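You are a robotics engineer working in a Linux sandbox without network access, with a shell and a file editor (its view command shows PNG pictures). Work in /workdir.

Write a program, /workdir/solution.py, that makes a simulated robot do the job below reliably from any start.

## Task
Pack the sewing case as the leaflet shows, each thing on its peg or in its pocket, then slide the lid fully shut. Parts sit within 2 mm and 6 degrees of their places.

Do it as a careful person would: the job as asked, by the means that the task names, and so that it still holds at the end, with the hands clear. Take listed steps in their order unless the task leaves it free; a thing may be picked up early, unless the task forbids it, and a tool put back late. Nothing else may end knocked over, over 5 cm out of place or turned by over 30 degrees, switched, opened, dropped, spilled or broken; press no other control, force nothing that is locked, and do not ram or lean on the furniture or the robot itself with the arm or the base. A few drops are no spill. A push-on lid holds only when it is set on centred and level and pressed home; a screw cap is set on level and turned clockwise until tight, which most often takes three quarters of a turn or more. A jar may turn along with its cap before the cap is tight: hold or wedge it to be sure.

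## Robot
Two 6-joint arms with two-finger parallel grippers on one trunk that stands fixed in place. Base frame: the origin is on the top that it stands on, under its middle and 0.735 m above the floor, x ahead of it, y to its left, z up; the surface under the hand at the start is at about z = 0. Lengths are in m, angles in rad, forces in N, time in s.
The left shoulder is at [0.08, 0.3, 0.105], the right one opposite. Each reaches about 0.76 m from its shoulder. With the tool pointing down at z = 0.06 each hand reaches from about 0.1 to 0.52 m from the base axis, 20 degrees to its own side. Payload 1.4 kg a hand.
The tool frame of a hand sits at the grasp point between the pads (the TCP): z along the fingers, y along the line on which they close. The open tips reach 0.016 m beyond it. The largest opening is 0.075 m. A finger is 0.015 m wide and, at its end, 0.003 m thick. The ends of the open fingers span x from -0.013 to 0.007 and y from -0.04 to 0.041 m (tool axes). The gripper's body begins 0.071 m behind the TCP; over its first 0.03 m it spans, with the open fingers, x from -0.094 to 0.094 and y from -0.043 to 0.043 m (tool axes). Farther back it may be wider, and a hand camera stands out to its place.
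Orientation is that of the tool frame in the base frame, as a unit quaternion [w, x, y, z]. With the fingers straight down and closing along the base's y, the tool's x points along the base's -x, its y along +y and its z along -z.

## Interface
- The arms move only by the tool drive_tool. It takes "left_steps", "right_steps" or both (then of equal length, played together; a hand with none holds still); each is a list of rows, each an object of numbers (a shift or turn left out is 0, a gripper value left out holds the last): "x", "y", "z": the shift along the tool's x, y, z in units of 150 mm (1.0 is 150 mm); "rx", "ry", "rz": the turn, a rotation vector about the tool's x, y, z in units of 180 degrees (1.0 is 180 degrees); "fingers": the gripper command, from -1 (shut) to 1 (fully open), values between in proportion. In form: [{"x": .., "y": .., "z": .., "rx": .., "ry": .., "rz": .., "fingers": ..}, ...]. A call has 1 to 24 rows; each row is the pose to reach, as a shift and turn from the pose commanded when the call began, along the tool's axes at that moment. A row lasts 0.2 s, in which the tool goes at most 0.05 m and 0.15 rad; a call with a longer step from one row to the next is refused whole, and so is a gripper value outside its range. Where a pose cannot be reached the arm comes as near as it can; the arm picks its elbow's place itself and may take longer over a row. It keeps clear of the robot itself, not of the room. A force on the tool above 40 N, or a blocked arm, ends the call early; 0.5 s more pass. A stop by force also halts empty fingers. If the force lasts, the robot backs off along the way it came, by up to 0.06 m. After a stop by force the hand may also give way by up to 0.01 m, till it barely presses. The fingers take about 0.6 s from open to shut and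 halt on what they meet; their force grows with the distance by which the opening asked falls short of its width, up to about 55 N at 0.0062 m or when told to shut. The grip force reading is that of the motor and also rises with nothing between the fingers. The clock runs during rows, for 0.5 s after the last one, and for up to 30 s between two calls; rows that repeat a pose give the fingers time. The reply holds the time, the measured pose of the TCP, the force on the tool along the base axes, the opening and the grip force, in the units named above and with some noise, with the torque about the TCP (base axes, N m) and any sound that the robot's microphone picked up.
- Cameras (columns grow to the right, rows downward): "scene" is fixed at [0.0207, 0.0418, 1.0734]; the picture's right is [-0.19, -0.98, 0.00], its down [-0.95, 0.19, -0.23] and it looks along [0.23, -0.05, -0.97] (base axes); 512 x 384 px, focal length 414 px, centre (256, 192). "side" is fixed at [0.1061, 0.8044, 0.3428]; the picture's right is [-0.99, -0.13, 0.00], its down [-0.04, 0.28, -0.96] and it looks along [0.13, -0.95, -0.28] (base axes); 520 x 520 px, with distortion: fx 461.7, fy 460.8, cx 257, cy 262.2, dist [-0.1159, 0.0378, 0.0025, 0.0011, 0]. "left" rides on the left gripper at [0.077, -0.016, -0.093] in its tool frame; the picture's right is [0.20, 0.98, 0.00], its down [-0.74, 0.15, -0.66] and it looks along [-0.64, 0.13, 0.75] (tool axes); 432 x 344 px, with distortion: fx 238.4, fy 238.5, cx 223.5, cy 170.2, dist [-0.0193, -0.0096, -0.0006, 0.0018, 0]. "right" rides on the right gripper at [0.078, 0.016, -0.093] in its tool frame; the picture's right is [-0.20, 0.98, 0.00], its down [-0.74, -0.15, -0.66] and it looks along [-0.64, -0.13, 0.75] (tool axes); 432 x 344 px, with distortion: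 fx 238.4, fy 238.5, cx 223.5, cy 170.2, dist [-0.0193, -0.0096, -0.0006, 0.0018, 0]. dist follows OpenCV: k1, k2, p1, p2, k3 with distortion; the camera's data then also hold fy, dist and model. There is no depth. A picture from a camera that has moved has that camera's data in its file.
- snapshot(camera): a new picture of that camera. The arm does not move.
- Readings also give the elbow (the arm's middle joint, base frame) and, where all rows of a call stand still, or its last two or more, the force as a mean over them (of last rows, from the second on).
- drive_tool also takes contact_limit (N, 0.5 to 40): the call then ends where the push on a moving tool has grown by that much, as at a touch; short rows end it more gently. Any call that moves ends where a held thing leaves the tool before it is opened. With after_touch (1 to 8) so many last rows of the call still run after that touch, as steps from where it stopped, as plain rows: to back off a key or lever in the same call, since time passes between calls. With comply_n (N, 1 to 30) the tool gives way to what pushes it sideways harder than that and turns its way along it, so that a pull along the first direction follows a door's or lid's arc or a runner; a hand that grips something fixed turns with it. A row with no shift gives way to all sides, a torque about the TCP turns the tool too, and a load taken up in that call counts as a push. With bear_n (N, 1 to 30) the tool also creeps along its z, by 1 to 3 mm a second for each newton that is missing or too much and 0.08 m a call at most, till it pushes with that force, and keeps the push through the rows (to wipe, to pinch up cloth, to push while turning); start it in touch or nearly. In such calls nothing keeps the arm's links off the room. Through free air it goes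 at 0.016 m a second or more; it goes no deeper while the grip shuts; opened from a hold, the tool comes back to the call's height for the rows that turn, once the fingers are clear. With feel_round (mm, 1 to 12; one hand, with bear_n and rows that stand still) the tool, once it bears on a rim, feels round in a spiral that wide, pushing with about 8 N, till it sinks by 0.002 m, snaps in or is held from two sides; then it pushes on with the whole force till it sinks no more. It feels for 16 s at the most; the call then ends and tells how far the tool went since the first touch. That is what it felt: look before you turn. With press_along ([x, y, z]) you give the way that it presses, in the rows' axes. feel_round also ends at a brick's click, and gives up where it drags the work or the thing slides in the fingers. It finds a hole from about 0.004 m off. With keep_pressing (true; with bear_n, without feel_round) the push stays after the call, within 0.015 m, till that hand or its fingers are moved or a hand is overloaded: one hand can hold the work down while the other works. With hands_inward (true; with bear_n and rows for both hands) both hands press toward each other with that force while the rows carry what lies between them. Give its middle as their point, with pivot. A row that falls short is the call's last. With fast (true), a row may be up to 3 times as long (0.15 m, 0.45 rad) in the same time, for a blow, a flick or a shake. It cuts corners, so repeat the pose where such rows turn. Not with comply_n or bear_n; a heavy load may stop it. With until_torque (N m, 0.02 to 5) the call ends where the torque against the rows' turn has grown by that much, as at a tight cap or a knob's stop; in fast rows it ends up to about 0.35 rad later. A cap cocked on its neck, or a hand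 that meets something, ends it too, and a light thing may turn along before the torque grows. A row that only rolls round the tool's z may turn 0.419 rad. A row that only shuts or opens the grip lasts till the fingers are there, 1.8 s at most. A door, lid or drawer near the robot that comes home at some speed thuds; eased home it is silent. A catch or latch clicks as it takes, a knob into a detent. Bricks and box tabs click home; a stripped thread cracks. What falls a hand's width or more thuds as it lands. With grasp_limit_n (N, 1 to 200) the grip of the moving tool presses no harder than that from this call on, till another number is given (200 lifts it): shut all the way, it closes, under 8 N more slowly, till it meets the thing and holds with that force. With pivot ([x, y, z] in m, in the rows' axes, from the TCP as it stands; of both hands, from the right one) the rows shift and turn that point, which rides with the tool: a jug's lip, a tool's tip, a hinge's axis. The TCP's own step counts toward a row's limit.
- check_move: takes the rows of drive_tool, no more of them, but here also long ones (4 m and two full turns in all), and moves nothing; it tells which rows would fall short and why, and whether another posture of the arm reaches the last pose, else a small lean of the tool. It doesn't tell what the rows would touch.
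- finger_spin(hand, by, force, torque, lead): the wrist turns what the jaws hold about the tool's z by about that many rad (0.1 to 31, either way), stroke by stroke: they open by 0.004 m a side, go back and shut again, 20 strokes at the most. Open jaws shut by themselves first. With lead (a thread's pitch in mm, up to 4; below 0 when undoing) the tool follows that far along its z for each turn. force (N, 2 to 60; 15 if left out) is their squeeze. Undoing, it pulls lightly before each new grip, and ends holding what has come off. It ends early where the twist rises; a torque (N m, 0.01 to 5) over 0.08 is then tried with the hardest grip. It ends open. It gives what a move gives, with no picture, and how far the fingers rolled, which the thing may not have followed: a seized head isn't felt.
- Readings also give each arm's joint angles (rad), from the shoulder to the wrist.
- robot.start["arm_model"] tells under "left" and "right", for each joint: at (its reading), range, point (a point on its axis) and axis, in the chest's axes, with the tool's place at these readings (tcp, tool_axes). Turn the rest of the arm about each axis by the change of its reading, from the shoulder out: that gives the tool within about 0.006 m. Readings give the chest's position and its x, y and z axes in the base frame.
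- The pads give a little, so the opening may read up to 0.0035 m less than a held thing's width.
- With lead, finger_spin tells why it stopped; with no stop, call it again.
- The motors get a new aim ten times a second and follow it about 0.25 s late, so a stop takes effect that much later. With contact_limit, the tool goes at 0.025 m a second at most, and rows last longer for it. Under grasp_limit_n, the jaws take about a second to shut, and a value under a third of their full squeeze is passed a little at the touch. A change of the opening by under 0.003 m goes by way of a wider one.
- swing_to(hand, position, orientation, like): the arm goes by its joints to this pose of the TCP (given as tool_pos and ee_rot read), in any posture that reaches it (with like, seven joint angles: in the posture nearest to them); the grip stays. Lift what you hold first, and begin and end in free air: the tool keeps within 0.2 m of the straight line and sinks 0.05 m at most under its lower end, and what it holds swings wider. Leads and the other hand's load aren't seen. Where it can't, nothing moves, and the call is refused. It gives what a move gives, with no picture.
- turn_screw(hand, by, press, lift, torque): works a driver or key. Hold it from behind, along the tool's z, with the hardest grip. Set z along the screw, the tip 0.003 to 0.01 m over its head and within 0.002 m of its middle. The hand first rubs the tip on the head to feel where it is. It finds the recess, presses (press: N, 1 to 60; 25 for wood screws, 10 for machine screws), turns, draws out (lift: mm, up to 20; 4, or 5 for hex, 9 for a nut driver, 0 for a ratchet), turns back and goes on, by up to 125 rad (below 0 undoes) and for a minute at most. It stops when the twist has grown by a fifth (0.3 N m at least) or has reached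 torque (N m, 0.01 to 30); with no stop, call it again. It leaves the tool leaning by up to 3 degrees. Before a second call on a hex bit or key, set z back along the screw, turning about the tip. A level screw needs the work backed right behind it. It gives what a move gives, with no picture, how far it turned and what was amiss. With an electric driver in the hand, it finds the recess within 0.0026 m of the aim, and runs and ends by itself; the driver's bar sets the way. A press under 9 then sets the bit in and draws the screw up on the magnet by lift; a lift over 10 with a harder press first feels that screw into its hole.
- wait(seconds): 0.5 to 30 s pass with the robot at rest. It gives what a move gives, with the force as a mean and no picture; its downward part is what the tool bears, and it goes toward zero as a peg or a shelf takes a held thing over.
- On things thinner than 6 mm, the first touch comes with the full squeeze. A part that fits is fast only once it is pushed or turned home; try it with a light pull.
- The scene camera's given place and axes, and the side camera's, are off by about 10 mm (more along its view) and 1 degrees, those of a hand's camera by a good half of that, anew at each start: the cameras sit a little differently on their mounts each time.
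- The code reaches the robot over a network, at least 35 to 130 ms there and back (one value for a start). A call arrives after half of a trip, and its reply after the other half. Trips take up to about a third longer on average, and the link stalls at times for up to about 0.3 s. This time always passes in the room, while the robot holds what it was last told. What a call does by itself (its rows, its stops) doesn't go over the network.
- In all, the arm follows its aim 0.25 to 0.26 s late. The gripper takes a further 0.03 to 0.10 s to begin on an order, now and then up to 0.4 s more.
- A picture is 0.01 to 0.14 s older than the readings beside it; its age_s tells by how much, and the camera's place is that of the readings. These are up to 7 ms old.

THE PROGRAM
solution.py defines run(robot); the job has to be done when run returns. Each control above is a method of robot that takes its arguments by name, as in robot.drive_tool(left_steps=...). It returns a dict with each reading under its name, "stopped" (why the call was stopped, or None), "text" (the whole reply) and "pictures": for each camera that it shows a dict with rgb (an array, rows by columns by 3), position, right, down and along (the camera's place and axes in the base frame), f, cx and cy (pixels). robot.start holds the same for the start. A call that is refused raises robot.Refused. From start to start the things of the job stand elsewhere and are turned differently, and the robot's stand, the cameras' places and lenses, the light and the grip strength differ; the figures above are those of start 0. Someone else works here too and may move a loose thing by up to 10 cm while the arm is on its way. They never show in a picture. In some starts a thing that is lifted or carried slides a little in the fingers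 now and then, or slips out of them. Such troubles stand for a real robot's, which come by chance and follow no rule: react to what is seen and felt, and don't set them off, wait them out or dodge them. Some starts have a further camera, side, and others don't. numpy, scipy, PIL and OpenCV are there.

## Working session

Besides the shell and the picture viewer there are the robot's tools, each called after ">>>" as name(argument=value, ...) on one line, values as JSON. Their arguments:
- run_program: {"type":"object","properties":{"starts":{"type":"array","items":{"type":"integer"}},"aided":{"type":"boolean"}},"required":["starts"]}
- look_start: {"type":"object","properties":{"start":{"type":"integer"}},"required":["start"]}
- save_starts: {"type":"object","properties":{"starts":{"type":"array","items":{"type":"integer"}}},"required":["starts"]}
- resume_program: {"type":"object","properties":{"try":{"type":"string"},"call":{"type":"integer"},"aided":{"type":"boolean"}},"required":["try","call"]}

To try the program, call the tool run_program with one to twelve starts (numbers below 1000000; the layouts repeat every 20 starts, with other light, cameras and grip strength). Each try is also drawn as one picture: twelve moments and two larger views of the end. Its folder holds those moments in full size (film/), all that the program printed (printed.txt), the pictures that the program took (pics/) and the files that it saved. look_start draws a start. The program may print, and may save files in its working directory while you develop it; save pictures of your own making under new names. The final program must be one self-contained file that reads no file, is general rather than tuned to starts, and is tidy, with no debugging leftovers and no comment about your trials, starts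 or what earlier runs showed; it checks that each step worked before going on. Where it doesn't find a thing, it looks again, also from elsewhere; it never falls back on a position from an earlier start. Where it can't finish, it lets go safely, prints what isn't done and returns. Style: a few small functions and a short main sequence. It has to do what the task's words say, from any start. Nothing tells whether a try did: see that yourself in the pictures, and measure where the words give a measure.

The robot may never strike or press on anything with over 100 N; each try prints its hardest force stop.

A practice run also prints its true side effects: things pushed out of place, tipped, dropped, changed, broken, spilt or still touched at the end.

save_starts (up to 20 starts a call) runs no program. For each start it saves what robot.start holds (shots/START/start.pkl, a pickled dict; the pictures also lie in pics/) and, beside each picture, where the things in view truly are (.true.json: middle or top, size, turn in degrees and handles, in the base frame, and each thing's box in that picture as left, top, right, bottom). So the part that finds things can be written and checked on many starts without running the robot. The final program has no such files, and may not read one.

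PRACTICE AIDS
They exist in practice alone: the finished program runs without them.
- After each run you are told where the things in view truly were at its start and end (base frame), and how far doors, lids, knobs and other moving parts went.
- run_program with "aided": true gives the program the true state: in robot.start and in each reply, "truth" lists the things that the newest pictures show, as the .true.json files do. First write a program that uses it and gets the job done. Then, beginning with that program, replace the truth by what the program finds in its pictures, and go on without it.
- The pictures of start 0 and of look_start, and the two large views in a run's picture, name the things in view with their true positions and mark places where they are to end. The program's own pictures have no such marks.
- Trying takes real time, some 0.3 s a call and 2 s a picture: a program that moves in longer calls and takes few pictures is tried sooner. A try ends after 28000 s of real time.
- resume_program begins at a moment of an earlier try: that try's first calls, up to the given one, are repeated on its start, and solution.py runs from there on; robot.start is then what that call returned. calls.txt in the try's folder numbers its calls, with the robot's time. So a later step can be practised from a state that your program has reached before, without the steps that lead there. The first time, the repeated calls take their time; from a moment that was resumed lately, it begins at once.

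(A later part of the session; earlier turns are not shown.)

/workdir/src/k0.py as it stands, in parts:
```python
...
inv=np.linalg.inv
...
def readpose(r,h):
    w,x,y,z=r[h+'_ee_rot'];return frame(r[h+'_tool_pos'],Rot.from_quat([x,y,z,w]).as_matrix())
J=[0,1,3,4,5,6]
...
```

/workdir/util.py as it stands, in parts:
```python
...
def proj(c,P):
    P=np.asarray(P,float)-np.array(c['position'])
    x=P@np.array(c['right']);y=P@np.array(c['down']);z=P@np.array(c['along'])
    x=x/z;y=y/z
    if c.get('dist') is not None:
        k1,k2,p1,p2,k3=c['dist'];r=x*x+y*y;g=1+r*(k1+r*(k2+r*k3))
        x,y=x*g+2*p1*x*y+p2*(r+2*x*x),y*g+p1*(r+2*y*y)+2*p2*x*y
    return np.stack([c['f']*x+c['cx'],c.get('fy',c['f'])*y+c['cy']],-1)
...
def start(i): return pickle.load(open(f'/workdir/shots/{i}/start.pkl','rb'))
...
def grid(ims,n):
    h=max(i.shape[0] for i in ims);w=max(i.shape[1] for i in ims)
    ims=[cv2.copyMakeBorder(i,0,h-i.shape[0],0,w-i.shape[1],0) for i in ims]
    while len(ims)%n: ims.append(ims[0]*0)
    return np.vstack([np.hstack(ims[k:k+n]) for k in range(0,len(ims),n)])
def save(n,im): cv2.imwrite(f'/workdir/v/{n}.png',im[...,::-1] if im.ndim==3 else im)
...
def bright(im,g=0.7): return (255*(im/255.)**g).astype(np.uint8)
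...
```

```bash
cd /workdir; cat > src/a_geo.py <<'E'
"""Pack the sewing case in the leaflet's order and slide its lid shut.

The scene camera only says roughly where things are.  All fine work goes by the hand cameras:
models of the fingers, the case and the parts are fitted to the edges in their pictures, so a
held part is measured against its place in one and the same picture.
"""
from dataclasses import dataclass, field
from itertools import product

import cv2
import numpy as np
from numpy.linalg import inv, norm
from scipy.spatial import ConvexHull
from scipy.spatial.transform import Rotation

MM = 0.001
DEG = np.pi / 180
X, Y, Z = np.eye(3)


class Trouble(Exception):
    """A step did not work."""


# ---------------------------------------------------------------- poses

def rot(vector):
    return cv2.Rodrigues(np.asarray(vector, float))[0]


def rotvec(pose):
    return Rotation.from_matrix(pose[:3, :3]).as_rotvec()


def frame(position=(0, 0, 0), axes=np.eye(3)):
    pose = np.eye(4)
    pose[:3, :3], pose[:3, 3] = axes, position
    return pose


def turn(vector):
    return frame(axes=rot(vector))


def apply(pose, points):
    return points @ pose[:3, :3].T + pose[:3, 3]


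def unit(vectors):
    return vectors / (norm(vectors, axis=-1, keepdims=True) + 1e-12)


def between(a, b):
    """The shortest turn that takes direction a to direction b, as a rotation vector."""
    axis = np.cross(a, b)
    return unit(axis) * np.arctan2(norm(axis), a @ b)


def blend(a, b, share):
    step = inv(a) @ b
    return a @ frame(step[:3, 3] * share, rot(rotvec(step) * share))


def heading(vector):
    return np.arctan2(vector[1], vector[0])


def wrap(angle, period=2 * np.pi):
    return (angle + period / 2) % period - period / 2


# ---------------------------------------------------------------- shapes

class Solid:
    """A convex piece of one material; its corners are given in mm."""

    def __init__(self, material, corners, traced=True):
        hull = ConvexHull(np.asarray(corners, float) * MM)
        self.material, self.corners, self.traced = material, hull.points, traced
        self.planes = np.unique(hull.equations.round(6), axis=0).astype(np.float32)


def block(material, xs, ys, zs, traced=True):
    return Solid(material, list(product(xs, ys, zs)), traced)


def lathe(material, profile, at=(0, 0), sides=32, traced=True):
    """A turned piece about z; the profile lists (radius, height)."""
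    angles = (np.arange(sides) + 0.5) * 2 * np.pi / sides
    return Solid(material, [(at[0] + r * np.cos(a), at[1] + r * np.sin(a), z)
                            for r, z in profile for a in angles], traced)

E
cat > src/c_fit.py <<'E'

# ---------------------------------------------------------------- fitting models to pictures

def colour_code(rgb):
    """Log brightness and two log colour ratios, which shade hardly changes."""
    r, g, b = np.moveaxis(np.log(np.maximum(rgb, 0) + 6.0), -1, 0)
    return np.stack([(r + g + b) / 3, r - g, b - g], -1)


class View:
    """A picture freed of lens distortion.  Poses given to its methods are in the camera's frame."""

    def __init__(self, picture, balance=1.0):
        self.focal = np.array([picture["f"], picture.get("fy", picture["f"])])
        self.centre = np.array([picture["cx"], picture["cy"]]) - 0.5
        self.rgb = np.asarray(picture["rgb"], np.float32) * np.float32(balance)
        self.size = np.array(self.rgb.shape[1::-1])
        if picture.get("dist") is not None:
            lens = np.diag([*self.focal, 1.0])
            lens[:2, 2] = self.centre
            maps = cv2.initUndistortRectifyMap(lens, np.asarray(picture["dist"], float), None, lens,
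                                               self.rgb.shape[1::-1], cv2.CV_32FC1)
            self.rgb = cv2.remap(self.rgb, *maps, cv2.INTER_CUBIC, borderMode=cv2.BORDER_REPLICATE)
        axes = np.array([picture["right"], picture["down"], picture["along"]]).T
        self.pose = frame(picture["position"], Rotation.from_matrix(axes).as_matrix())

    def pixels(self, points):
        return points[..., :2] / np.maximum(points[..., 2:], MM) * self.focal + self.centre

    def rays(self, pixels):
        return np.concatenate([(pixels - self.centre) / self.focal, np.ones_like(pixels[..., :1])], -1)

    def shows(self, pixels, border=3):
        return ((pixels >= border) & (pixels <= self.size - 1 - border)).all(-1)

    def colours(self, pixels):
        return cv2.remap(self.rgb, pixels.astype(np.float32), None, cv2.INTER_LINEAR,
                         borderMode=cv2.BORDER_REPLICATE)

    def cast(self, bodies, pixels):
        """The solid that each pixel shows (or None), for bodies given as (solids, pose)."""
        rays = self.rays(pixels).astype(np.float32)
        depth, seen = np.full(len(rays), np.inf), np.full(len(rays), None)
        for solids, pose in bodies:
            back = inv(pose).astype(np.float32)
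            for solid in solids:
                corners = self.pixels(in_front(apply(pose, solid.corners)))
                if not len(corners):
                    continue
                near = np.flatnonzero(((pixels >= corners.min(0)) & (pixels <= corners.max(0))).all(1))
                slope = rays[near] @ (solid.planes[:, :3] @ back[:3, :3]).T + np.float32(1e-12)
                cross = -(solid.planes @ back[:, 3]) / slope
                enter = np.where(slope < 0, cross, 0).max(1)
                hit = (enter < np.where(slope > 0, cross, np.inf).min(1)) & (enter < depth[near])
                depth[near[hit]], seen[near[hit]] = enter[hit], solid
        return seen

    def outline(self, solid, pose, spacing):
        """Points along a solid's silhouette, with the outward normals in the picture."""
        corners = in_front(apply(pose, solid.corners))
        if len(corners) < 3:
            return np.zeros((0, 3)), np.zeros((0, 2))
        order = cv2.convexHull(self.pixels(corners).astype(np.float32), returnPoints=False)[:, 0]
        ring = corners[np.r_[order, order[0]]]
        steps = np.diff(self.pixels(ring), axis=0)
        run = np.r_[0, np.cumsum(norm(steps, axis=1))]
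        marks = np.arange(spacing / 2, run[-1], spacing)
        side = np.searchsorted(run, marks) - 1
        share = ((marks - run[side]) / np.diff(run)[side])[:, None]
        a, b = (1 - share) / ring[side, 2:], share / ring[side + 1, 2:]
        points = (a * ring[side] + b * ring[side + 1]) / (a + b)
        keep = self.shows(self.pixels(points))
        return points[keep], unit(steps[side[keep]][:, ::-1] * [1, -1])

    def edges(self, solids, pose, others=(), spacing=3.0):
        """A body's visible edges: points in its frame, normals, materials within and beyond."""
        traced = [solid for solid in solids if solid.traced]
        lines = [self.outline(solid, pose, spacing) for solid in traced]
        owner = np.repeat(np.array(traced), [len(points) for points, _ in lines])
        points, normals = (np.concatenate(column) for column in zip(*lines))
        probes = self.pixels(points) + np.array([-1.6, -0.3, 0.5, 1.6])[:, None, None] * normals
        seen = self.cast([(solids, pose), *others], probes.reshape(-1, 2)).reshape(4, -1)
        deep, within, beyond, far = np.array([[MATERIALS.index(solid and solid.material) for solid in row]
                                              for row in seen], int)
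        keep = (seen[1] == owner) & (deep == within) & (beyond == far) & (within != beyond)
        self.owner = owner[keep]
        return apply(inv(pose), points[keep]), normals[keep], within[keep], beyond[keep]

    def edge_strength(self, pixels, normals, within, beyond, reach):
        """How well each pixel step along the normals, out to +-reach, looks like the expected edge."""
        steps = np.arange(-reach - 2, reach + 3)[:, None]
        line = pixels[:, None] + steps * normals[:, None]
        along = (normals[:, ::-1] * [1, -1])[:, None]
        rgb = sum(self.colours(line + k * along) for k in (-1, 0, 1)) / 3
        code = colour_code(rgb)
        level = (rgb[:, 4:] + rgb[:, :-4]).mean(-1) / 2 + 15
        change = rgb[:, 3:-1] - rgb[:, 1:-3]
        change -= 0.5 * change.mean(-1, keepdims=True)
        slope = norm(change, axis=-1)
        return slope, np.tanh(slope / level / 0.15) * likeness(code[:, :-4], code[:, 4:], within, beyond)


def in_front(corners, near=0.012):
    """The corners of that part of a convex solid which lies in front of the camera."""
    front = corners[:, 2] > near
    if front.all() or len(corners) > 16:
        return corners[front]
    a, b = corners[front][:, None], corners[~front][None]
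    cuts = a + (b - a) * (a[..., 2:] - near) / (a[..., 2:] - b[..., 2:])
    return np.vstack([corners[front], cuts.reshape(-1, 3)])


def peaks(slope, strength, count=3):
    """The likeliest edges on each search line: offsets to a fraction of a pixel, and strengths."""
    left, mid, right = slope[:, :-2], slope[:, 1:-1], slope[:, 2:]
    worth = strength[:, 1:-1] * ((mid >= left) & (mid > right))
    offset = np.clip((right - left) / (2 * (2 * mid - left - right) + 1e-6), -0.5, 0.5)
    offset += np.arange(mid.shape[1]) - mid.shape[1] // 2
    best = np.argsort(-worth, axis=1)[:, :count]
    return np.take_along_axis(offset, best, 1), np.take_along_axis(worth, best, 1)

E
cat > ba.py <<'E'
# offline bundle adjustment of model dimensions
from util import *
from scipy.optimize import least_squares
exec(open('/workdir/src/a_geo.py').read());exec(open('/workdir/src/c_fit.py').read())
MATERIALS=[None,'finger','wall','felt','pocket','red','blue','pine','hole','china','yellow','wax','green','gold','lid','knob','leaf']
def likeness(a,b,w,o):
    r=np.ones(a.shape[:2])
    d=b[...,0]-a[...,0]
    f=(w==1)|(w==4);r[f]*=d[f]>0
    f=w==1;r[f]*=np.exp(-0.5*(norm(a[f][...,1:]-[0.05,-0.03],axis=-1)/0.15)**2)
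    return r
def draw(v,bodies,s=2,box=None,others=()):
    im=bright(np.clip(cv2.resize(v.rgb,None,fx=s,fy=s,interpolation=cv2.INTER_CUBIC),0,255))
    for k,(S,T) in enumerate(bodies):
        P=v.edges(S,T,bodies[:k]+bodies[k+1:]+list(others),3.0)[0]
        uv=(v.pixels(apply(T,P))+0.5)*s-0.5
        for p in uv:cv2.circle(im,tuple(np.round(p*16).astype(int)),8 if s>2 else 0,[(0,255,255),(255,0,255),(255,255,0)][k%3],-1,cv2.LINE_AA,4)
        if k==0 and box:c=uv.mean(0)
    if box: im=cv2.getRectSubPix(im,(box,box),tuple(map(float,c)))
    return np.ascontiguousarray(im[::-1,::-1])
def step(T,d): return frame(T[:3,3]+d[:3],rot(d[3:])@T[:3,:3])
def jac(v,T,P,N):
    Q=apply(T,P);g=np.c_[N*v.focal,-(N*v.focal*Q[:,:2]).sum(1)/Q[:,2]]/Q[:,2:]
    return np.c_[g,np.cross(Q-T[:3,3],g)],g
def shift_search(v,S,T,others,R):
    P,N,w,o=v.edges(S,T,others,4.0);uv=v.pixels(apply(T,P))
    c=cv2.GaussianBlur(colour_code(v.rgb).astype(np.float32),(0,0),1.5);gx=cv2.Sobel(c,-1,1,0);gy=cv2.Sobel(c,-1,0,1)
    best=None;d=np.array(list(product(range(-R,R+1,2),repeat=2)),float)
    for sc in (0.93,0.965,1,1.035,1.07):
      for a in (-0.06,0,0.06):
        u=(uv-uv.mean(0))@rot([0,0,a])[:2,:2].T*sc+uv.mean(0)
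        m=(u[None]+d[:,None]).astype(np.float32)
        g=cv2.remap(gx,m,None,0)*N[:,:1]+cv2.remap(gy,m,None,0)*N[:,1:]
        s=np.tanh(norm(g,axis=-1)/0.5);f=(w==1)|(w==4);s[:,f]*=np.sign(g[:,f,0]);s=s.mean(1)
        if best is None or s.max()>best[0]:best=(s.max(),m[s.argmax()])
    r=least_squares(lambda x:np.r_[(v.pixels(apply(step(T,x),P))-best[1]).ravel(),x[3:]*100],np.zeros(6))
    return step(T,r.x)
def bundle(obs,model,par,sig,iters=8,prior=None,reach=5,tol0=2.0):
    # obs: dicts v,T,arg,others ; model(par,arg)->solids ; par dict ; sig dict of prior sigmas (free ones)
    keys=list(sig);p0=dict(par);n=len(keys)
    for it in range(iters):
        tol=max(0.5,tol0*0.75**it)
        H=np.zeros((n+6*len(obs),)*2);b=np.zeros(len(H));cache={};res=[]
        for i,o in enumerate(obs):
            v,T,a=o['v'],o['T'],o.get('arg')
            if a not in cache:cache[a]=[model(par,a)]+[model({**par,k:par[k]+0.01},a) for k in keys]
            S=cache[a][0]
            P,N,w,ou=v.edges(S,T,o.get('others',()),2.0);own=v.owner
            off,st=peaks(*v.edge_strength(v.pixels(apply(T,P)),N,w,ou,reach))
            W=st/(1+(off/tol)**2)**2;k=W.argmax(1);r=off[np.arange(len(k)),k];W=W.max(1)
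            Jp,g=jac(v,T,P,N);g=g@T[:3,:3];Jd=np.zeros((len(P),n));sid=np.zeros(len(P),int)
            for si,s in enumerate(S):
                m=own==s;sid[m]=si
                if not m.any() or not n:continue
                C=s.corners;Cc=apply(T,C)
                if len(C)>16:
                    h=cv2.convexHull(v.pixels(Cc).astype(np.float32),returnPoints=False)[:,0];A,B=h,np.roll(h,1)
                else:A,B=np.triu_indices(len(C),1)
                D=C[B]-C[A];t=np.clip(((P[m][:,None]-C[A])*D).sum(-1)/((D*D).sum(-1)+1e-18),0,1)
                e=norm(C[A]+t[...,None]*D-P[m][:,None],axis=-1).argmin(1);t=t[np.arange(len(e)),e][:,None]
                for j in range(n):
                    dC=(cache[a][1+j][si].corners-C)/0.01
                    Jd[m,j]=((dC[A[e]]*(1-t)+dC[B[e]]*t)*g[m]).sum(1)
            Jf=np.c_[Jd,Jp];idx=np.r_[np.arange(n),n+6*i+np.arange(6)].astype(int)
            H[np.ix_(idx,idx)]+=Jf.T@(Jf*W[:,None]);b[idx]+=Jf.T@(W*r)
            ii=idx[n:];H[ii,ii]+=[1e4]*3+[1e2]*3
            if prior:
                r0=prior(o,T);Jr=np.array([(prior(o,step(T,1e-6*e))-r0)/1e-6 for e in np.eye(6)]).T
                H[np.ix_(ii,ii)]+=Jr.T@Jr;b[ii]-=Jr.T@r0
            o.update(score=W.mean(),r=r,W=W,sid=sid,P=P,rms=np.sqrt((W*r*r).sum()/W.sum()))
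        for j,k in enumerate(keys):H[j,j]+=1/sig[k]**2;b[j]+=(p0[k]-par[k])/sig[k]**2
        d=np.linalg.solve(H,b)
        for j,k in enumerate(keys):par[k]+=d[j]
        for i,o in enumerate(obs):o['T']=step(o['T'],d[n+6*i:n+6*i+6])
    sd=np.sqrt(np.diag(inv(H)))
    print(' '.join('%s=%.2f(%.2f)'%(k,par[k],sd[j]) for j,k in enumerate(keys)))
    print('score',np.round([o['score'] for o in obs],2),'rms %.2f'%np.mean([o['rms'] for o in obs]))
    return par
MOUNT={'left':frame([.0776,-.0159,-.0935],rot(np.radians([-34.32,-27.96,74.73]))),'right':frame([.0776,.0159,-.0935],rot(np.radians([-29.51,-36.27,96.8])))}
def readpose(r,h):
    w,x,y,z=r[h+'_ee_rot'];return frame(r[h+'_tool_pos'],Rotation.from_quat([x,y,z,w]).as_matrix())
E
cat > ba_f.py <<'E'
from ba import *
def fing(p,w):
    S=[]
    for s in (1,-1):
        def ring(k):return [(x,s*(w/2+y),p['z%d'%k]) for x in (p['xn%d'%k],p['xf%d'%k]) for y in (p['i%d'%k],p['o%d'%k])]
        S+=[Solid('finger',ring(0)+ring(1)),Solid('finger',ring(1)+ring(2))]
        S+=[block('finger',(-60,p['xn2']+0.5),(s*(w/2+p['i2']-0.5),s*(w/2+p['o2']+0.5)),(p['z2']+1,-62 if s<0 else -68),False)]
    S+=[block('finger',(-60,p['xn2']+1),(w/2-38,w/2+20),(-60,-90),False),block('finger',(-80,p['xn2']),(-48,48),(-68,-100),False)]
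    return S
if __name__=='__main__':
    par=dict(z0=16,z1=-10,z2=-50,xn0=6,xn1=6,xn2=6,xf0=-5,xf1=-20,xf2=-45,i0=0,i1=1.3,i2=3.6,o0=2,o1=7.8,o2=25)
    log=pickle.load(open('runs/005_start16/log.pkl','rb'))
    obs=[dict(v=View(l['pic']),h=l['h'],arg=[75,56.25,37.5,18.75,0][i%5],wt=0.2) for i,l in enumerate(log[:10]) if i%5<4]
    obs+=[dict(v=View(start(i)['pictures'][h]),h=h,arg=75,wt=1) for i in range(40) for h in MOUNT]
    for o in obs:o['T']=shift_search(o['v'],fing(par,o['arg']),inv(MOUNT[o['h']]),(),30)
    def prior(o,T):
        C=inv(T);M=MOUNT[o['h']];return np.r_[(C[:3,3]-M[:3,3])/0.004,rotvec(C@inv(M))/0.008]*o['wt']
    bundle(obs,fing,par,{},6,prior,10,6)
    bundle(obs,fing,par,{k:3 for k in par},14,prior,6,3)
    E=np.array([np.r_[(inv(o['T'])[:3,3]-MOUNT[o['h']][:3,3])*1000,np.degrees(rotvec(inv(o['T'])@inv(MOUNT[o['h']])))] for o in obs])
    print(E[:8]);print(E[8::2].mean(0),E[8::2].std(0));print(E[9::2].mean(0),E[9::2].std(0))
    k=np.argsort([o['score'] for o in obs])
    save('a',grid([draw(obs[i]['v'],[(fing(par,obs[i]['arg']),obs[i]['T'])])[:500] for i in [3,7,k[0],k[3]]],2))
    pickle.dump((par,[o['T'] for o in obs]),open('fing.pkl','wb'))
E
time python3 ba_f.py
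```

```text
score [0.28 0.31 0.3  0.32 0.38 0.38 0.43 0.52 0.34 0.26 0.36 0.29 0.41 0.33 0.43 0.32 0.4  0.36 0.38 0.38 0.35 0.39 0.35 0.33 0.45 0.43 0.31 0.34 0.44 0.43 0.33 0.28 0.41
 0.46 0.36 0.36 0.46 0.28 0.19 0.37 0.27 0.29 0.33 0.31 0.35 0.36 0.42 0.38 0.45 0.36 0.47 0.41 0.44 0.38 0.26 0.29 0.32 0.34 0.45 0.49 0.44 0.4  0.29 0.32 0.37 0.31
 0.26 0.44 0.45 0.26 0.44 0.5  0.46 0.38 0.33 0.28 0.39 0.25 0.36 0.29 0.42 0.42 0.45 0.47 0.42 0.44 0.38 0.28] rms 0.63
z0=11.45(0.71) z1=-13.62(0.59) z2=-44.49(2.18) xn0=8.95(0.53) xn1=8.53(0.53) xn2=8.62(0.55) xf0=-2.89(0.59) xf1=-24.76(0.67) xf2=-53.54(2.03) i0=-1.05(0.21) i1=-0.26(0.21) i2=1.96(0.26) o0=1.73(0.23) o1=6.51(0.25) o2=19.29(0.91)
score [0.36 0.38 0.34 0.35 0.56 0.55 0.57 0.47 0.59 0.38 0.6  0.45 0.56 0.52 0.61 0.47 0.56 0.61 0.58 0.62 0.53 0.66 0.59 0.47 0.7  0.75 0.56 0.56 0.71 0.64 0.51 0.44 0.7
 0.73 0.52 0.55 0.78 0.46 0.33 0.62 0.41 0.45 0.58 0.46 0.54 0.77 0.67 0.52 0.73 0.6  0.62 0.67 0.71 0.63 0.44 0.48 0.48 0.52 0.79 0.83 0.65 0.7  0.49 0.43 0.61 0.48
 0.44 0.8  0.71 0.39 0.59 0.81 0.71 0.64 0.44 0.48 0.71 0.44 0.49 0.49 0.62 0.67 0.8  0.76 0.73 0.77 0.6  0.43] rms 0.12
[[-2.323 -2.88  -3.23  -0.566  0.315 -0.107]
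 [-2.678 -2.808 -2.626 -0.587  0.353 -0.11 ]
 [-5.545 -2.228  0.941 -0.548  0.679 -0.21 ]
 [-7.984 -0.339  4.341 -0.232  0.848  0.418]
 [ 0.699 -5.711  2.569  0.099 -0.136 -0.241]
 [ 0.546 -5.786  3.155  0.099 -0.227 -0.251]
 [-2.459 -6.286  6.424  0.065  0.207 -0.305]
 [-6.498 -6.895 11.123 -0.009  0.613 -0.316]]
[ 0.182  0.453  0.875  0.057 -0.02   0.023] [4.967 3.739 4.709 0.295 0.269 0.273]
[-0.021 -0.207 -0.78   0.118 -0.02   0.018] [5.646 3.165 5.429 0.308 0.254 0.207]
real	0m24.849s
user	0m24.288s
sys	0m2.395s
```

View /workdir/v/a.png

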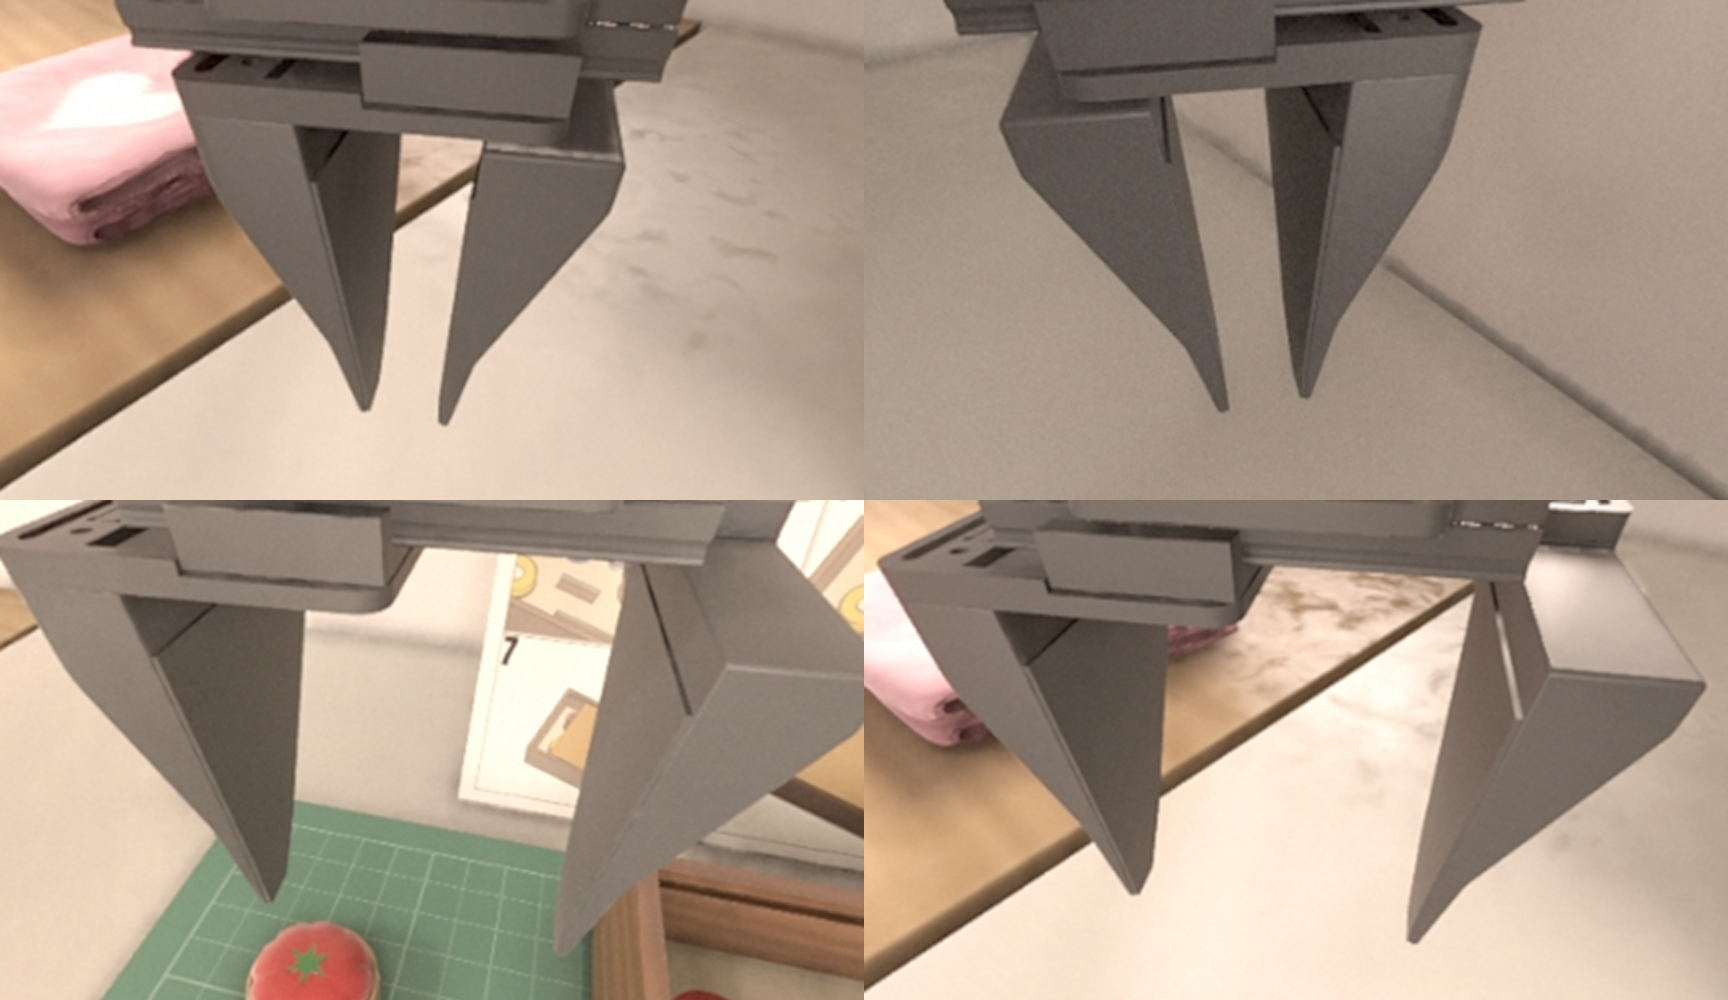

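```bash
cd /workdir; python3 - <<'E'
s=open('ba.py').read()
s=s.replace("8 if s>2 else 0","12").replace("        for i,o in enumerate(obs):\n            v,T,a","        H[np.arange(n,len(H)),np.arange(n,len(H))]+=1e-3\n        for i,o in enumerate(obs):\n            i=o.get('pid',i)\n            v,T,a")
s=s.replace("for i,o in enumerate(obs):o['T']=step(o['T'],d[n+6*i:n+6*i+6])","for i,o in enumerate(obs):i=o.get('pid',i);o['T']=step(o['T'],d[n+6*i:n+6*i+6])")
open('ba.py','w').write(s)
s=open('ba_f.py').read()
s=s.replace("    def prior","    for i in range(8):obs[i]['pid']=i//4*4;obs[i]['T']=obs[i//4*4]['T']\n    def prior")
s=s.replace("    bundle(obs,fing,par,{},6,prior,10,6)","    bundle(obs[:8],fing,par,{k:3 for k in par},14,prior,10,6)\n    bundle(obs,fing,par,{},6,prior,10,6)")
open('ba_f.py','w').write(s)
E
python3 ba_f.py
```

```text
z0=13.88(1.68) z1=-12.71(1.68) z2=-45.09(2.40) xn0=8.86(1.26) xn1=9.33(1.21) xn2=10.14(1.27) xf0=-3.38(1.35) xf1=-25.01(1.33) xf2=-52.58(2.21) i0=0.27(0.11) i1=0.86(0.10) i2=2.98(0.21) o0=3.13(0.16) o1=7.80(0.18) o2=21.07(1.05)
score [0.35 0.27 0.27 0.38 0.55 0.37 0.42 0.53] rms 0.18

score [0.4  0.39 0.4  0.44 0.61 0.56 0.58 0.62 0.64 0.43 0.68 0.48 0.62 0.57 0.67 0.52 0.63 0.69 0.68 0.68 0.59 0.72 0.66 0.54 0.8  0.83 0.62 0.63 0.79 0.73 0.55 0.49 0.78
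 0.8  0.57 0.6  0.86 0.52 0.37 0.67 0.46 0.49 0.63 0.55 0.59 0.85 0.74 0.61 0.8  0.68 0.7  0.73 0.79 0.7  0.48 0.53 0.55 0.57 0.87 0.9  0.73 0.77 0.54 0.49 0.69 0.51
 0.48 0.87 0.8  0.42 0.67 0.89 0.78 0.7  0.51 0.52 0.78 0.5  0.56 0.55 0.68 0.75 0.88 0.83 0.79 0.84 0.67 0.49] rms 0.19
z0=14.43(0.46) z1=-11.68(0.43) z2=-42.18(2.13) xn0=7.17(0.42) xn1=6.87(0.41) xn2=7.01(0.42) xf0=-5.02(0.44) xf1=-27.72(0.44) xf2=-56.03(1.98) i0=0.02(0.07) i1=0.84(0.06) i2=3.01(0.17) o0=2.90(0.09) o1=7.80(0.08) o2=20.37(0.88)
score [0.36 0.28 0.25 0.38 0.56 0.38 0.37 0.54 0.58 0.38 0.61 0.45 0.56 0.52 0.62 0.47 0.56 0.62 0.58 0.63 0.52 0.66 0.59 0.47 0.71 0.76 0.56 0.56 0.71 0.63 0.5  0.44 0.69
 0.73 0.52 0.55 0.79 0.46 0.33 0.62 0.41 0.45 0.58 0.47 0.54 0.78 0.67 0.51 0.74 0.6  0.62 0.67 0.71 0.63 0.44 0.47 0.48 0.52 0.79 0.82 0.65 0.71 0.49 0.43 0.62 0.48
 0.44 0.81 0.72 0.39 0.59 0.82 0.71 0.64 0.44 0.48 0.71 0.45 0.49 0.49 0.62 0.67 0.8  0.75 0.73 0.76 0.6  0.43] rms 0.13
[[-1.983 -3.174 -3.469 -0.494  0.275 -0.026]
 [-1.983 -3.174 -3.469 -0.494  0.275 -0.026]
 [-1.983 -3.174 -3.469 -0.494  0.275 -0.026]
 [-1.983 -3.174 -3.469 -0.494  0.275 -0.026]
 [ 1.108 -5.616  2.512  0.051 -0.179 -0.307]
 [ 1.108 -5.616  2.512  0.051 -0.179 -0.307]
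 [ 1.108 -5.616  2.512  0.051 -0.179 -0.307]
 [ 1.108 -5.616  2.512  0.051 -0.179 -0.307]]
[ 0.44   0.056  0.75   0.084 -0.008  0.028] [5.099 3.831 4.85  0.293 0.269 0.275]
[ 0.234  0.189 -0.945  0.091 -0.01   0.01 ] [5.798 3.245 5.587 0.307 0.254 0.21 ]
```

View /workdir/v/a.png

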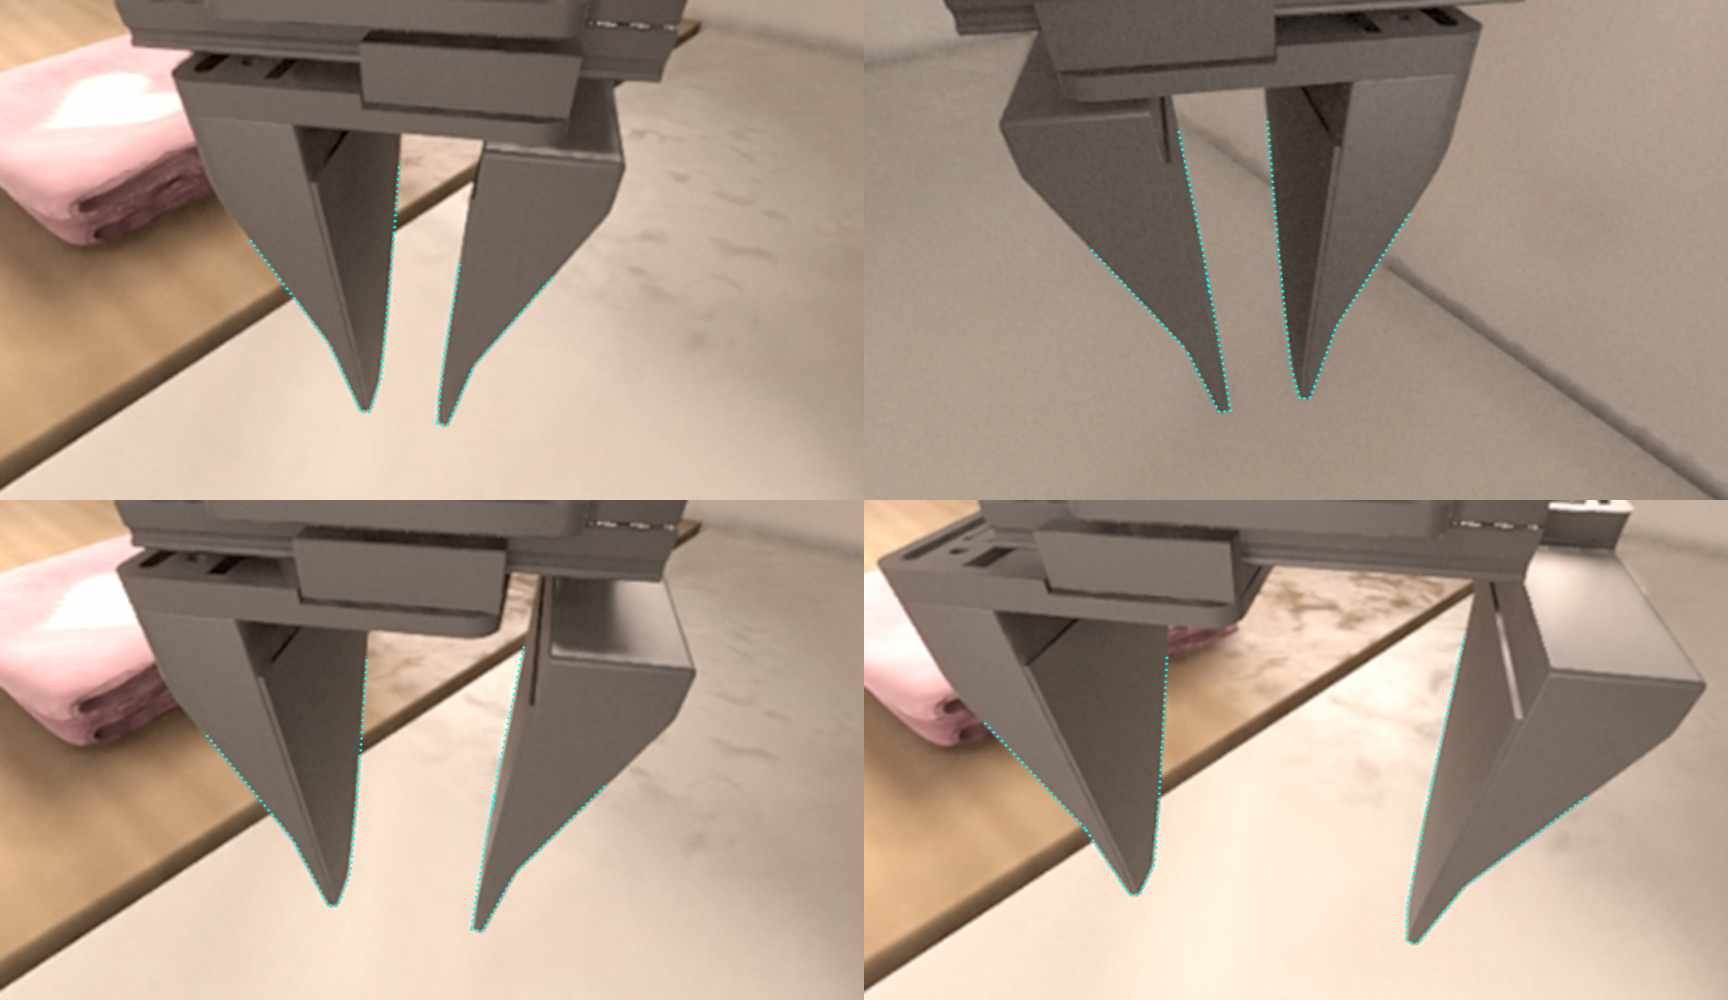

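```bash
cd /workdir
cat > ba_c.py <<'E'
from ba import *
from ba_f import fing
fp,FT=pickle.load(open('fing.pkl','rb'));fp.update(z2=-50,xn2=7.05,xf2=-63.3,i2=3.57,o2=23.6)
F=fing(fp,75)
def case(p,a=None):
    z=p['z'];e=0.02
    disc=lambda m,k,r:lathe(m,[(r*1.0032,z-1),(r*1.0032,z+e+(p['dz'] if m!='pocket' else 0))],(p[k+'x'],p[k+'y']))
    slot=lambda k:block('pocket',(p[k+'x']-p[k+'a'],p[k+'x']+p[k+'a']),(p[k+'y']-p[k+'b'],p[k+'y']+p[k+'b']),(z-1,z+e))
    S=[block('felt',(-p['ix'],p['ix2']),(-p['iy'],p['iy']),(z-0.01,z)),disc('red','r',p['dr']),disc('blue','b',p['dr']),disc('pocket','p',p['pr']),disc('pocket','t',p['tr']),slot('w'),slot('n')]
    for k in 'rb':S+=[lathe('pine',[(p['gr'],z),(p['gr'],p['gh']-2),(p['gr2'],p['gh'])],(p[k+'x'],p[k+'y']))]
    S+=[lathe('pine',[(p['hr'],z),(p['hr1'],p['hh1']),(p['hr2'],p['hh'])],(p['hx'],p['hy']))]
    L,W,H=p['L'],p['W'],p['H'];iy=p['iy']+0.02
    S+=[block('wall',(-L,-p['ix']-0.02),(-W,W),(0,H)),block('wall',(p['ix2']+0.02,L),(-W,W),(0,p['lo']))]
    for s in (1,-1):
        S+=[block('wall',(-L,L),(s*iy,s*W),(0,p['lo'])),block('wall',(-L,L),(s*79,s*W),(p['lo'],p['mid'])),block('wall',(-L,p['rail']),(s*iy,s*W),(p['mid'],H))]
    return S
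if __name__=='__main__':
    par=dict(z=12,dz=0.1,dr=17,rx=-71,ry=37,bx=-21,by=37,px=62,py=24,pr=26.5,tx=-63,ty=-27,tr=22.5,wx=0,wy=-5,wa=22.5,wb=8.5,nx=37,ny=-44,na=42.5,nb=8.5,ix=107,ix2=107,iy=75,gr=3,gr2=2,gh=34,hr=7.5,hr1=6.5,hr2=4,hh1=26,hh=30,hx=21,hy=41,L=115,W=83,H=58,lo=46,mid=53,rail=85)
    log=pickle.load(open('runs/005_start16/log.pkl','rb'));obs=[]
    for i,l in enumerate(log):
        if l['tag']=='case' and i not in (39,40) or i in (22,24,25,46,47,42):
            v=View(l['pic']);t=l['truth']['wooden sewing case'];Tf=FT[0 if l['h']=='left' else 4]
            C=frame([*t['centre'][:2],0.006],rot(Z*t['yaw']*DEG));ot=[(F,Tf)]
            obs.append(dict(v=v,i=i,l=l,C=C,Tf=Tf,others=ot,T=shift_search(v,case(par),Tf@inv(readpose(l['r'],l['h']))@C,ot,36)))
    bundle(obs,case,par,{},8,None,12,8)
    sig={k:2 for k in par if k not in 'LWH'}
    bundle(obs,case,par,sig,12,None,8,4)
    bundle(obs,case,par,sig,8,None,4,1)
    for o in obs:
        T=o['C']@inv(o['T'])@o['Tf'];R=readpose(o['l']['r'],o['l']['h']);print(o['i'],(T[:3,3]-R[:3,3])*1000,np.degrees(rotvec(T@inv(R))),o['l']['r'][o['l']['h']+'_joint angles'])
    pickle.dump((par,obs),open('case.pkl','wb'))
    save('a',grid([draw(o['v'],[(case(par),o['T'])],others=o['others'])[150:] for o in obs if o['i'] in (13,22,34,47)],2))
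E
time python3 ba_c.py
```

```text
score [0.63 0.71 0.58 0.5  0.46 0.65 0.56 0.55 0.56 0.49 0.56 0.76 0.69 0.58 0.55 0.46 0.46 0.46 0.52 0.51 0.5  0.49 0.54 0.59 0.51] rms 0.49
z=13.74(0.05) dz=0.50(0.09) dr=17.25(0.03) rx=-72.00(0.05) ry=36.05(0.04) bx=-22.01(0.05) by=36.05(0.04) px=62.04(0.05) py=22.07(0.05) pr=26.35(0.03) tx=-64.11(0.05) ty=-27.99(0.05) tr=22.31(0.03) wx=-0.03(0.07) wy=-5.92(0.04) wa=22.43(0.06) wb=8.32(0.03) nx=35.89(0.08) ny=-46.00(0.03) na=42.57(0.08) nb=8.32(0.03) ix=106.89(0.04) ix2=106.93(0.05) iy=74.77(0.03) gr=3.09(0.03) gr2=1.98(0.19) gh=33.89(0.20) hr=7.32(0.07) hr1=6.26(0.11) hr2=4.19(0.35) hh1=26.56(0.37) hh=29.93(0.43) hx=19.99(0.07) hy=39.96(0.06) lo=46.73(0.07) mid=52.55(0.09) rail=84.84(0.18)
score [0.77 0.73 0.77 0.74 0.77 0.55 0.75 0.82 0.81 0.67 0.78 0.67 0.81 0.8  0.81 0.69 0.71 0.8  0.77 0.75 0.8  0.81 0.54 0.69 0.68] rms 0.15
z=13.75(0.05) dz=0.51(0.09) dr=17.25(0.03) rx=-72.00(0.05) ry=36.05(0.04) bx=-22.02(0.05) by=36.04(0.04) px=62.04(0.05) py=22.07(0.05) pr=26.35(0.03) tx=-64.11(0.05) ty=-27.99(0.05) tr=22.31(0.03) wx=-0.03(0.07) wy=-5.92(0.04) wa=22.43(0.06) wb=8.32(0.03) nx=35.89(0.08) ny=-46.00(0.03) na=42.57(0.08) nb=8.32(0.03) ix=106.89(0.04) ix2=106.93(0.05) iy=74.77(0.03) gr=3.09(0.03) gr2=1.98(0.19) gh=33.89(0.20) hr=7.32(0.07) hr1=6.25(0.11) hr2=4.18(0.36) hh1=26.63(0.34) hh=29.94(0.44) hx=19.99(0.07) hy=39.95(0.06) lo=46.74(0.07) mid=52.55(0.09) rail=84.84(0.18)
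score [0.77 0.73 0.77 0.74 0.77 0.55 0.75 0.82 0.81 0.67 0.78 0.67 0.81 0.8  0.81 0.69 0.71 0.8  0.77 0.75 0.8  0.81 0.54 0.69 0.68] rms 0.15
11 [-1.952  1.729 -0.532] [0.109 0.701 3.533] [0.595, 0.476, 0.0, 1.154, 1.33, 1.566, 0.014]
12 [-3.348  2.499 -0.775] [0.568 0.034 3.613] [0.672, 0.6, 0.0, 1.08, 1.442, 1.567, -0.785]
13 [-0.722  0.666 -1.208] [0.324 0.303 3.076] [0.543, 0.675, 0.0, 1.037, 1.361, 1.562, 0.707]
14 [-0.024  2.842 -0.829] [0.214 0.468 3.401] [0.583, 0.696, 0.0, 0.963, 1.271, 1.56, 0.712]
15 [-4.228  4.08  -3.478] [0.212 0.447 3.456] [0.838, 0.593, 0.0, 1.178, 1.127, 1.587, -0.787]
16 [-2.276  2.151 -3.252] [-1.263  1.468  2.462] [0.71, 0.717, 0.0, 0.897, 1.138, 1.571, -0.007]
17 [-3.452  5.894 -2.172] [0.469 0.553 3.547] [0.742, 0.398, 0.0, 1.461, 1.203, 1.573, -1.801]
18 [-2.832  7.026 -2.093] [0.502 0.418 3.466] [0.742, 0.349, 0.0, 1.532, 1.19, 1.571, -2.044]
19 [-2.891  6.996 -2.291] [0.551 0.5   3.447] [0.742, 0.346, 0.0, 1.539, 1.185, 1.573, -2.049]
20 [-3.635  5.806 -2.16 ] [0.544 0.336 3.464] [0.85, 0.564, 0.0, 1.183, 1.306, 1.578, -1.395]
21 [-4.141  5.474 -2.206] [0.475 0.38  3.127] [0.785, 0.346, 0.0, 1.538, 1.19, 1.578, -2.042]
22 [-3.564  3.584  0.492] [0.721 0.439 3.512] [0.808, 0.208, 0.0, 1.833, 1.007, 1.576, -0.504]
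24 [-3.715  0.785 -1.785] [0.001 0.977 2.969] [0.593, 0.923, 0.0, 0.461, 1.52, 1.51, -0.349]
25 [-4.172  0.644 -1.857] [-0.324  2.073  2.664] [0.539, 0.4, 0.0, 1.513, 0.614, 1.354, -0.342]
32 [ 0.227  4.896 -0.506] [ 0.471 -1.508  1.783] [0.67, 0.611, 0.0, 0.942, 1.405, 1.567, 0.007]
33 [-0.978  7.402 -1.967] [ 0.968 -1.458  1.72 ] [0.749, 0.724, 0.0, 0.867, 1.52, 1.567, -0.785]
34 [-1.242  7.831 -2.333] [ 0.655 -1.337  2.148] [0.733, 0.77, 0.0, 0.815, 1.536, 1.562, -0.571]
35 [ 0.255  6.505 -2.975] [ 0.777 -1.633  2.016] [0.782, 0.709, 0.0, 0.958, 1.445, 1.454, -0.557]
36 [-4.37   8.365  0.387] [ 0.832 -1.385  2.195] [0.815, 0.253, 0.0, 1.62, 1.237, 1.405, -2.044]
37 [-0.899  7.237 -0.834] [ 0.985 -1.934  1.911] [0.836, 0.501, 0.0, 1.23, 1.281, 1.3, -1.093]
38 [-3.46   8.734 -0.844] [ 1.088 -1.492  2.027] [0.773, 0.466, 0.0, 1.307, 1.393, 1.382, -2.049]
41 [-2.778  7.446 -0.457] [ 1.092 -1.384  1.779] [0.777, 0.457, 0.0, 1.321, 1.389, 1.386, -2.047]
42 [-2.551  3.658  2.241] [ 0.353 -2.052  1.577] [0.756, 0.194, 0.0, 1.805, 1.148, 1.393, -0.627]
46 [ 0.412  4.588 -0.807] [ 0.511 -1.919  2.014] [0.445, 0.88, 0.0, 0.606, 1.534, 1.339, -0.38]
47 [-0.567  3.482  2.762] [-0.367 -2.704  1.845] [0.387, 0.407, 0.0, 1.536, 0.696, 1.19, -0.309]
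real	0m35.188s
user	0m51.826s
sys	0m0.720s
```

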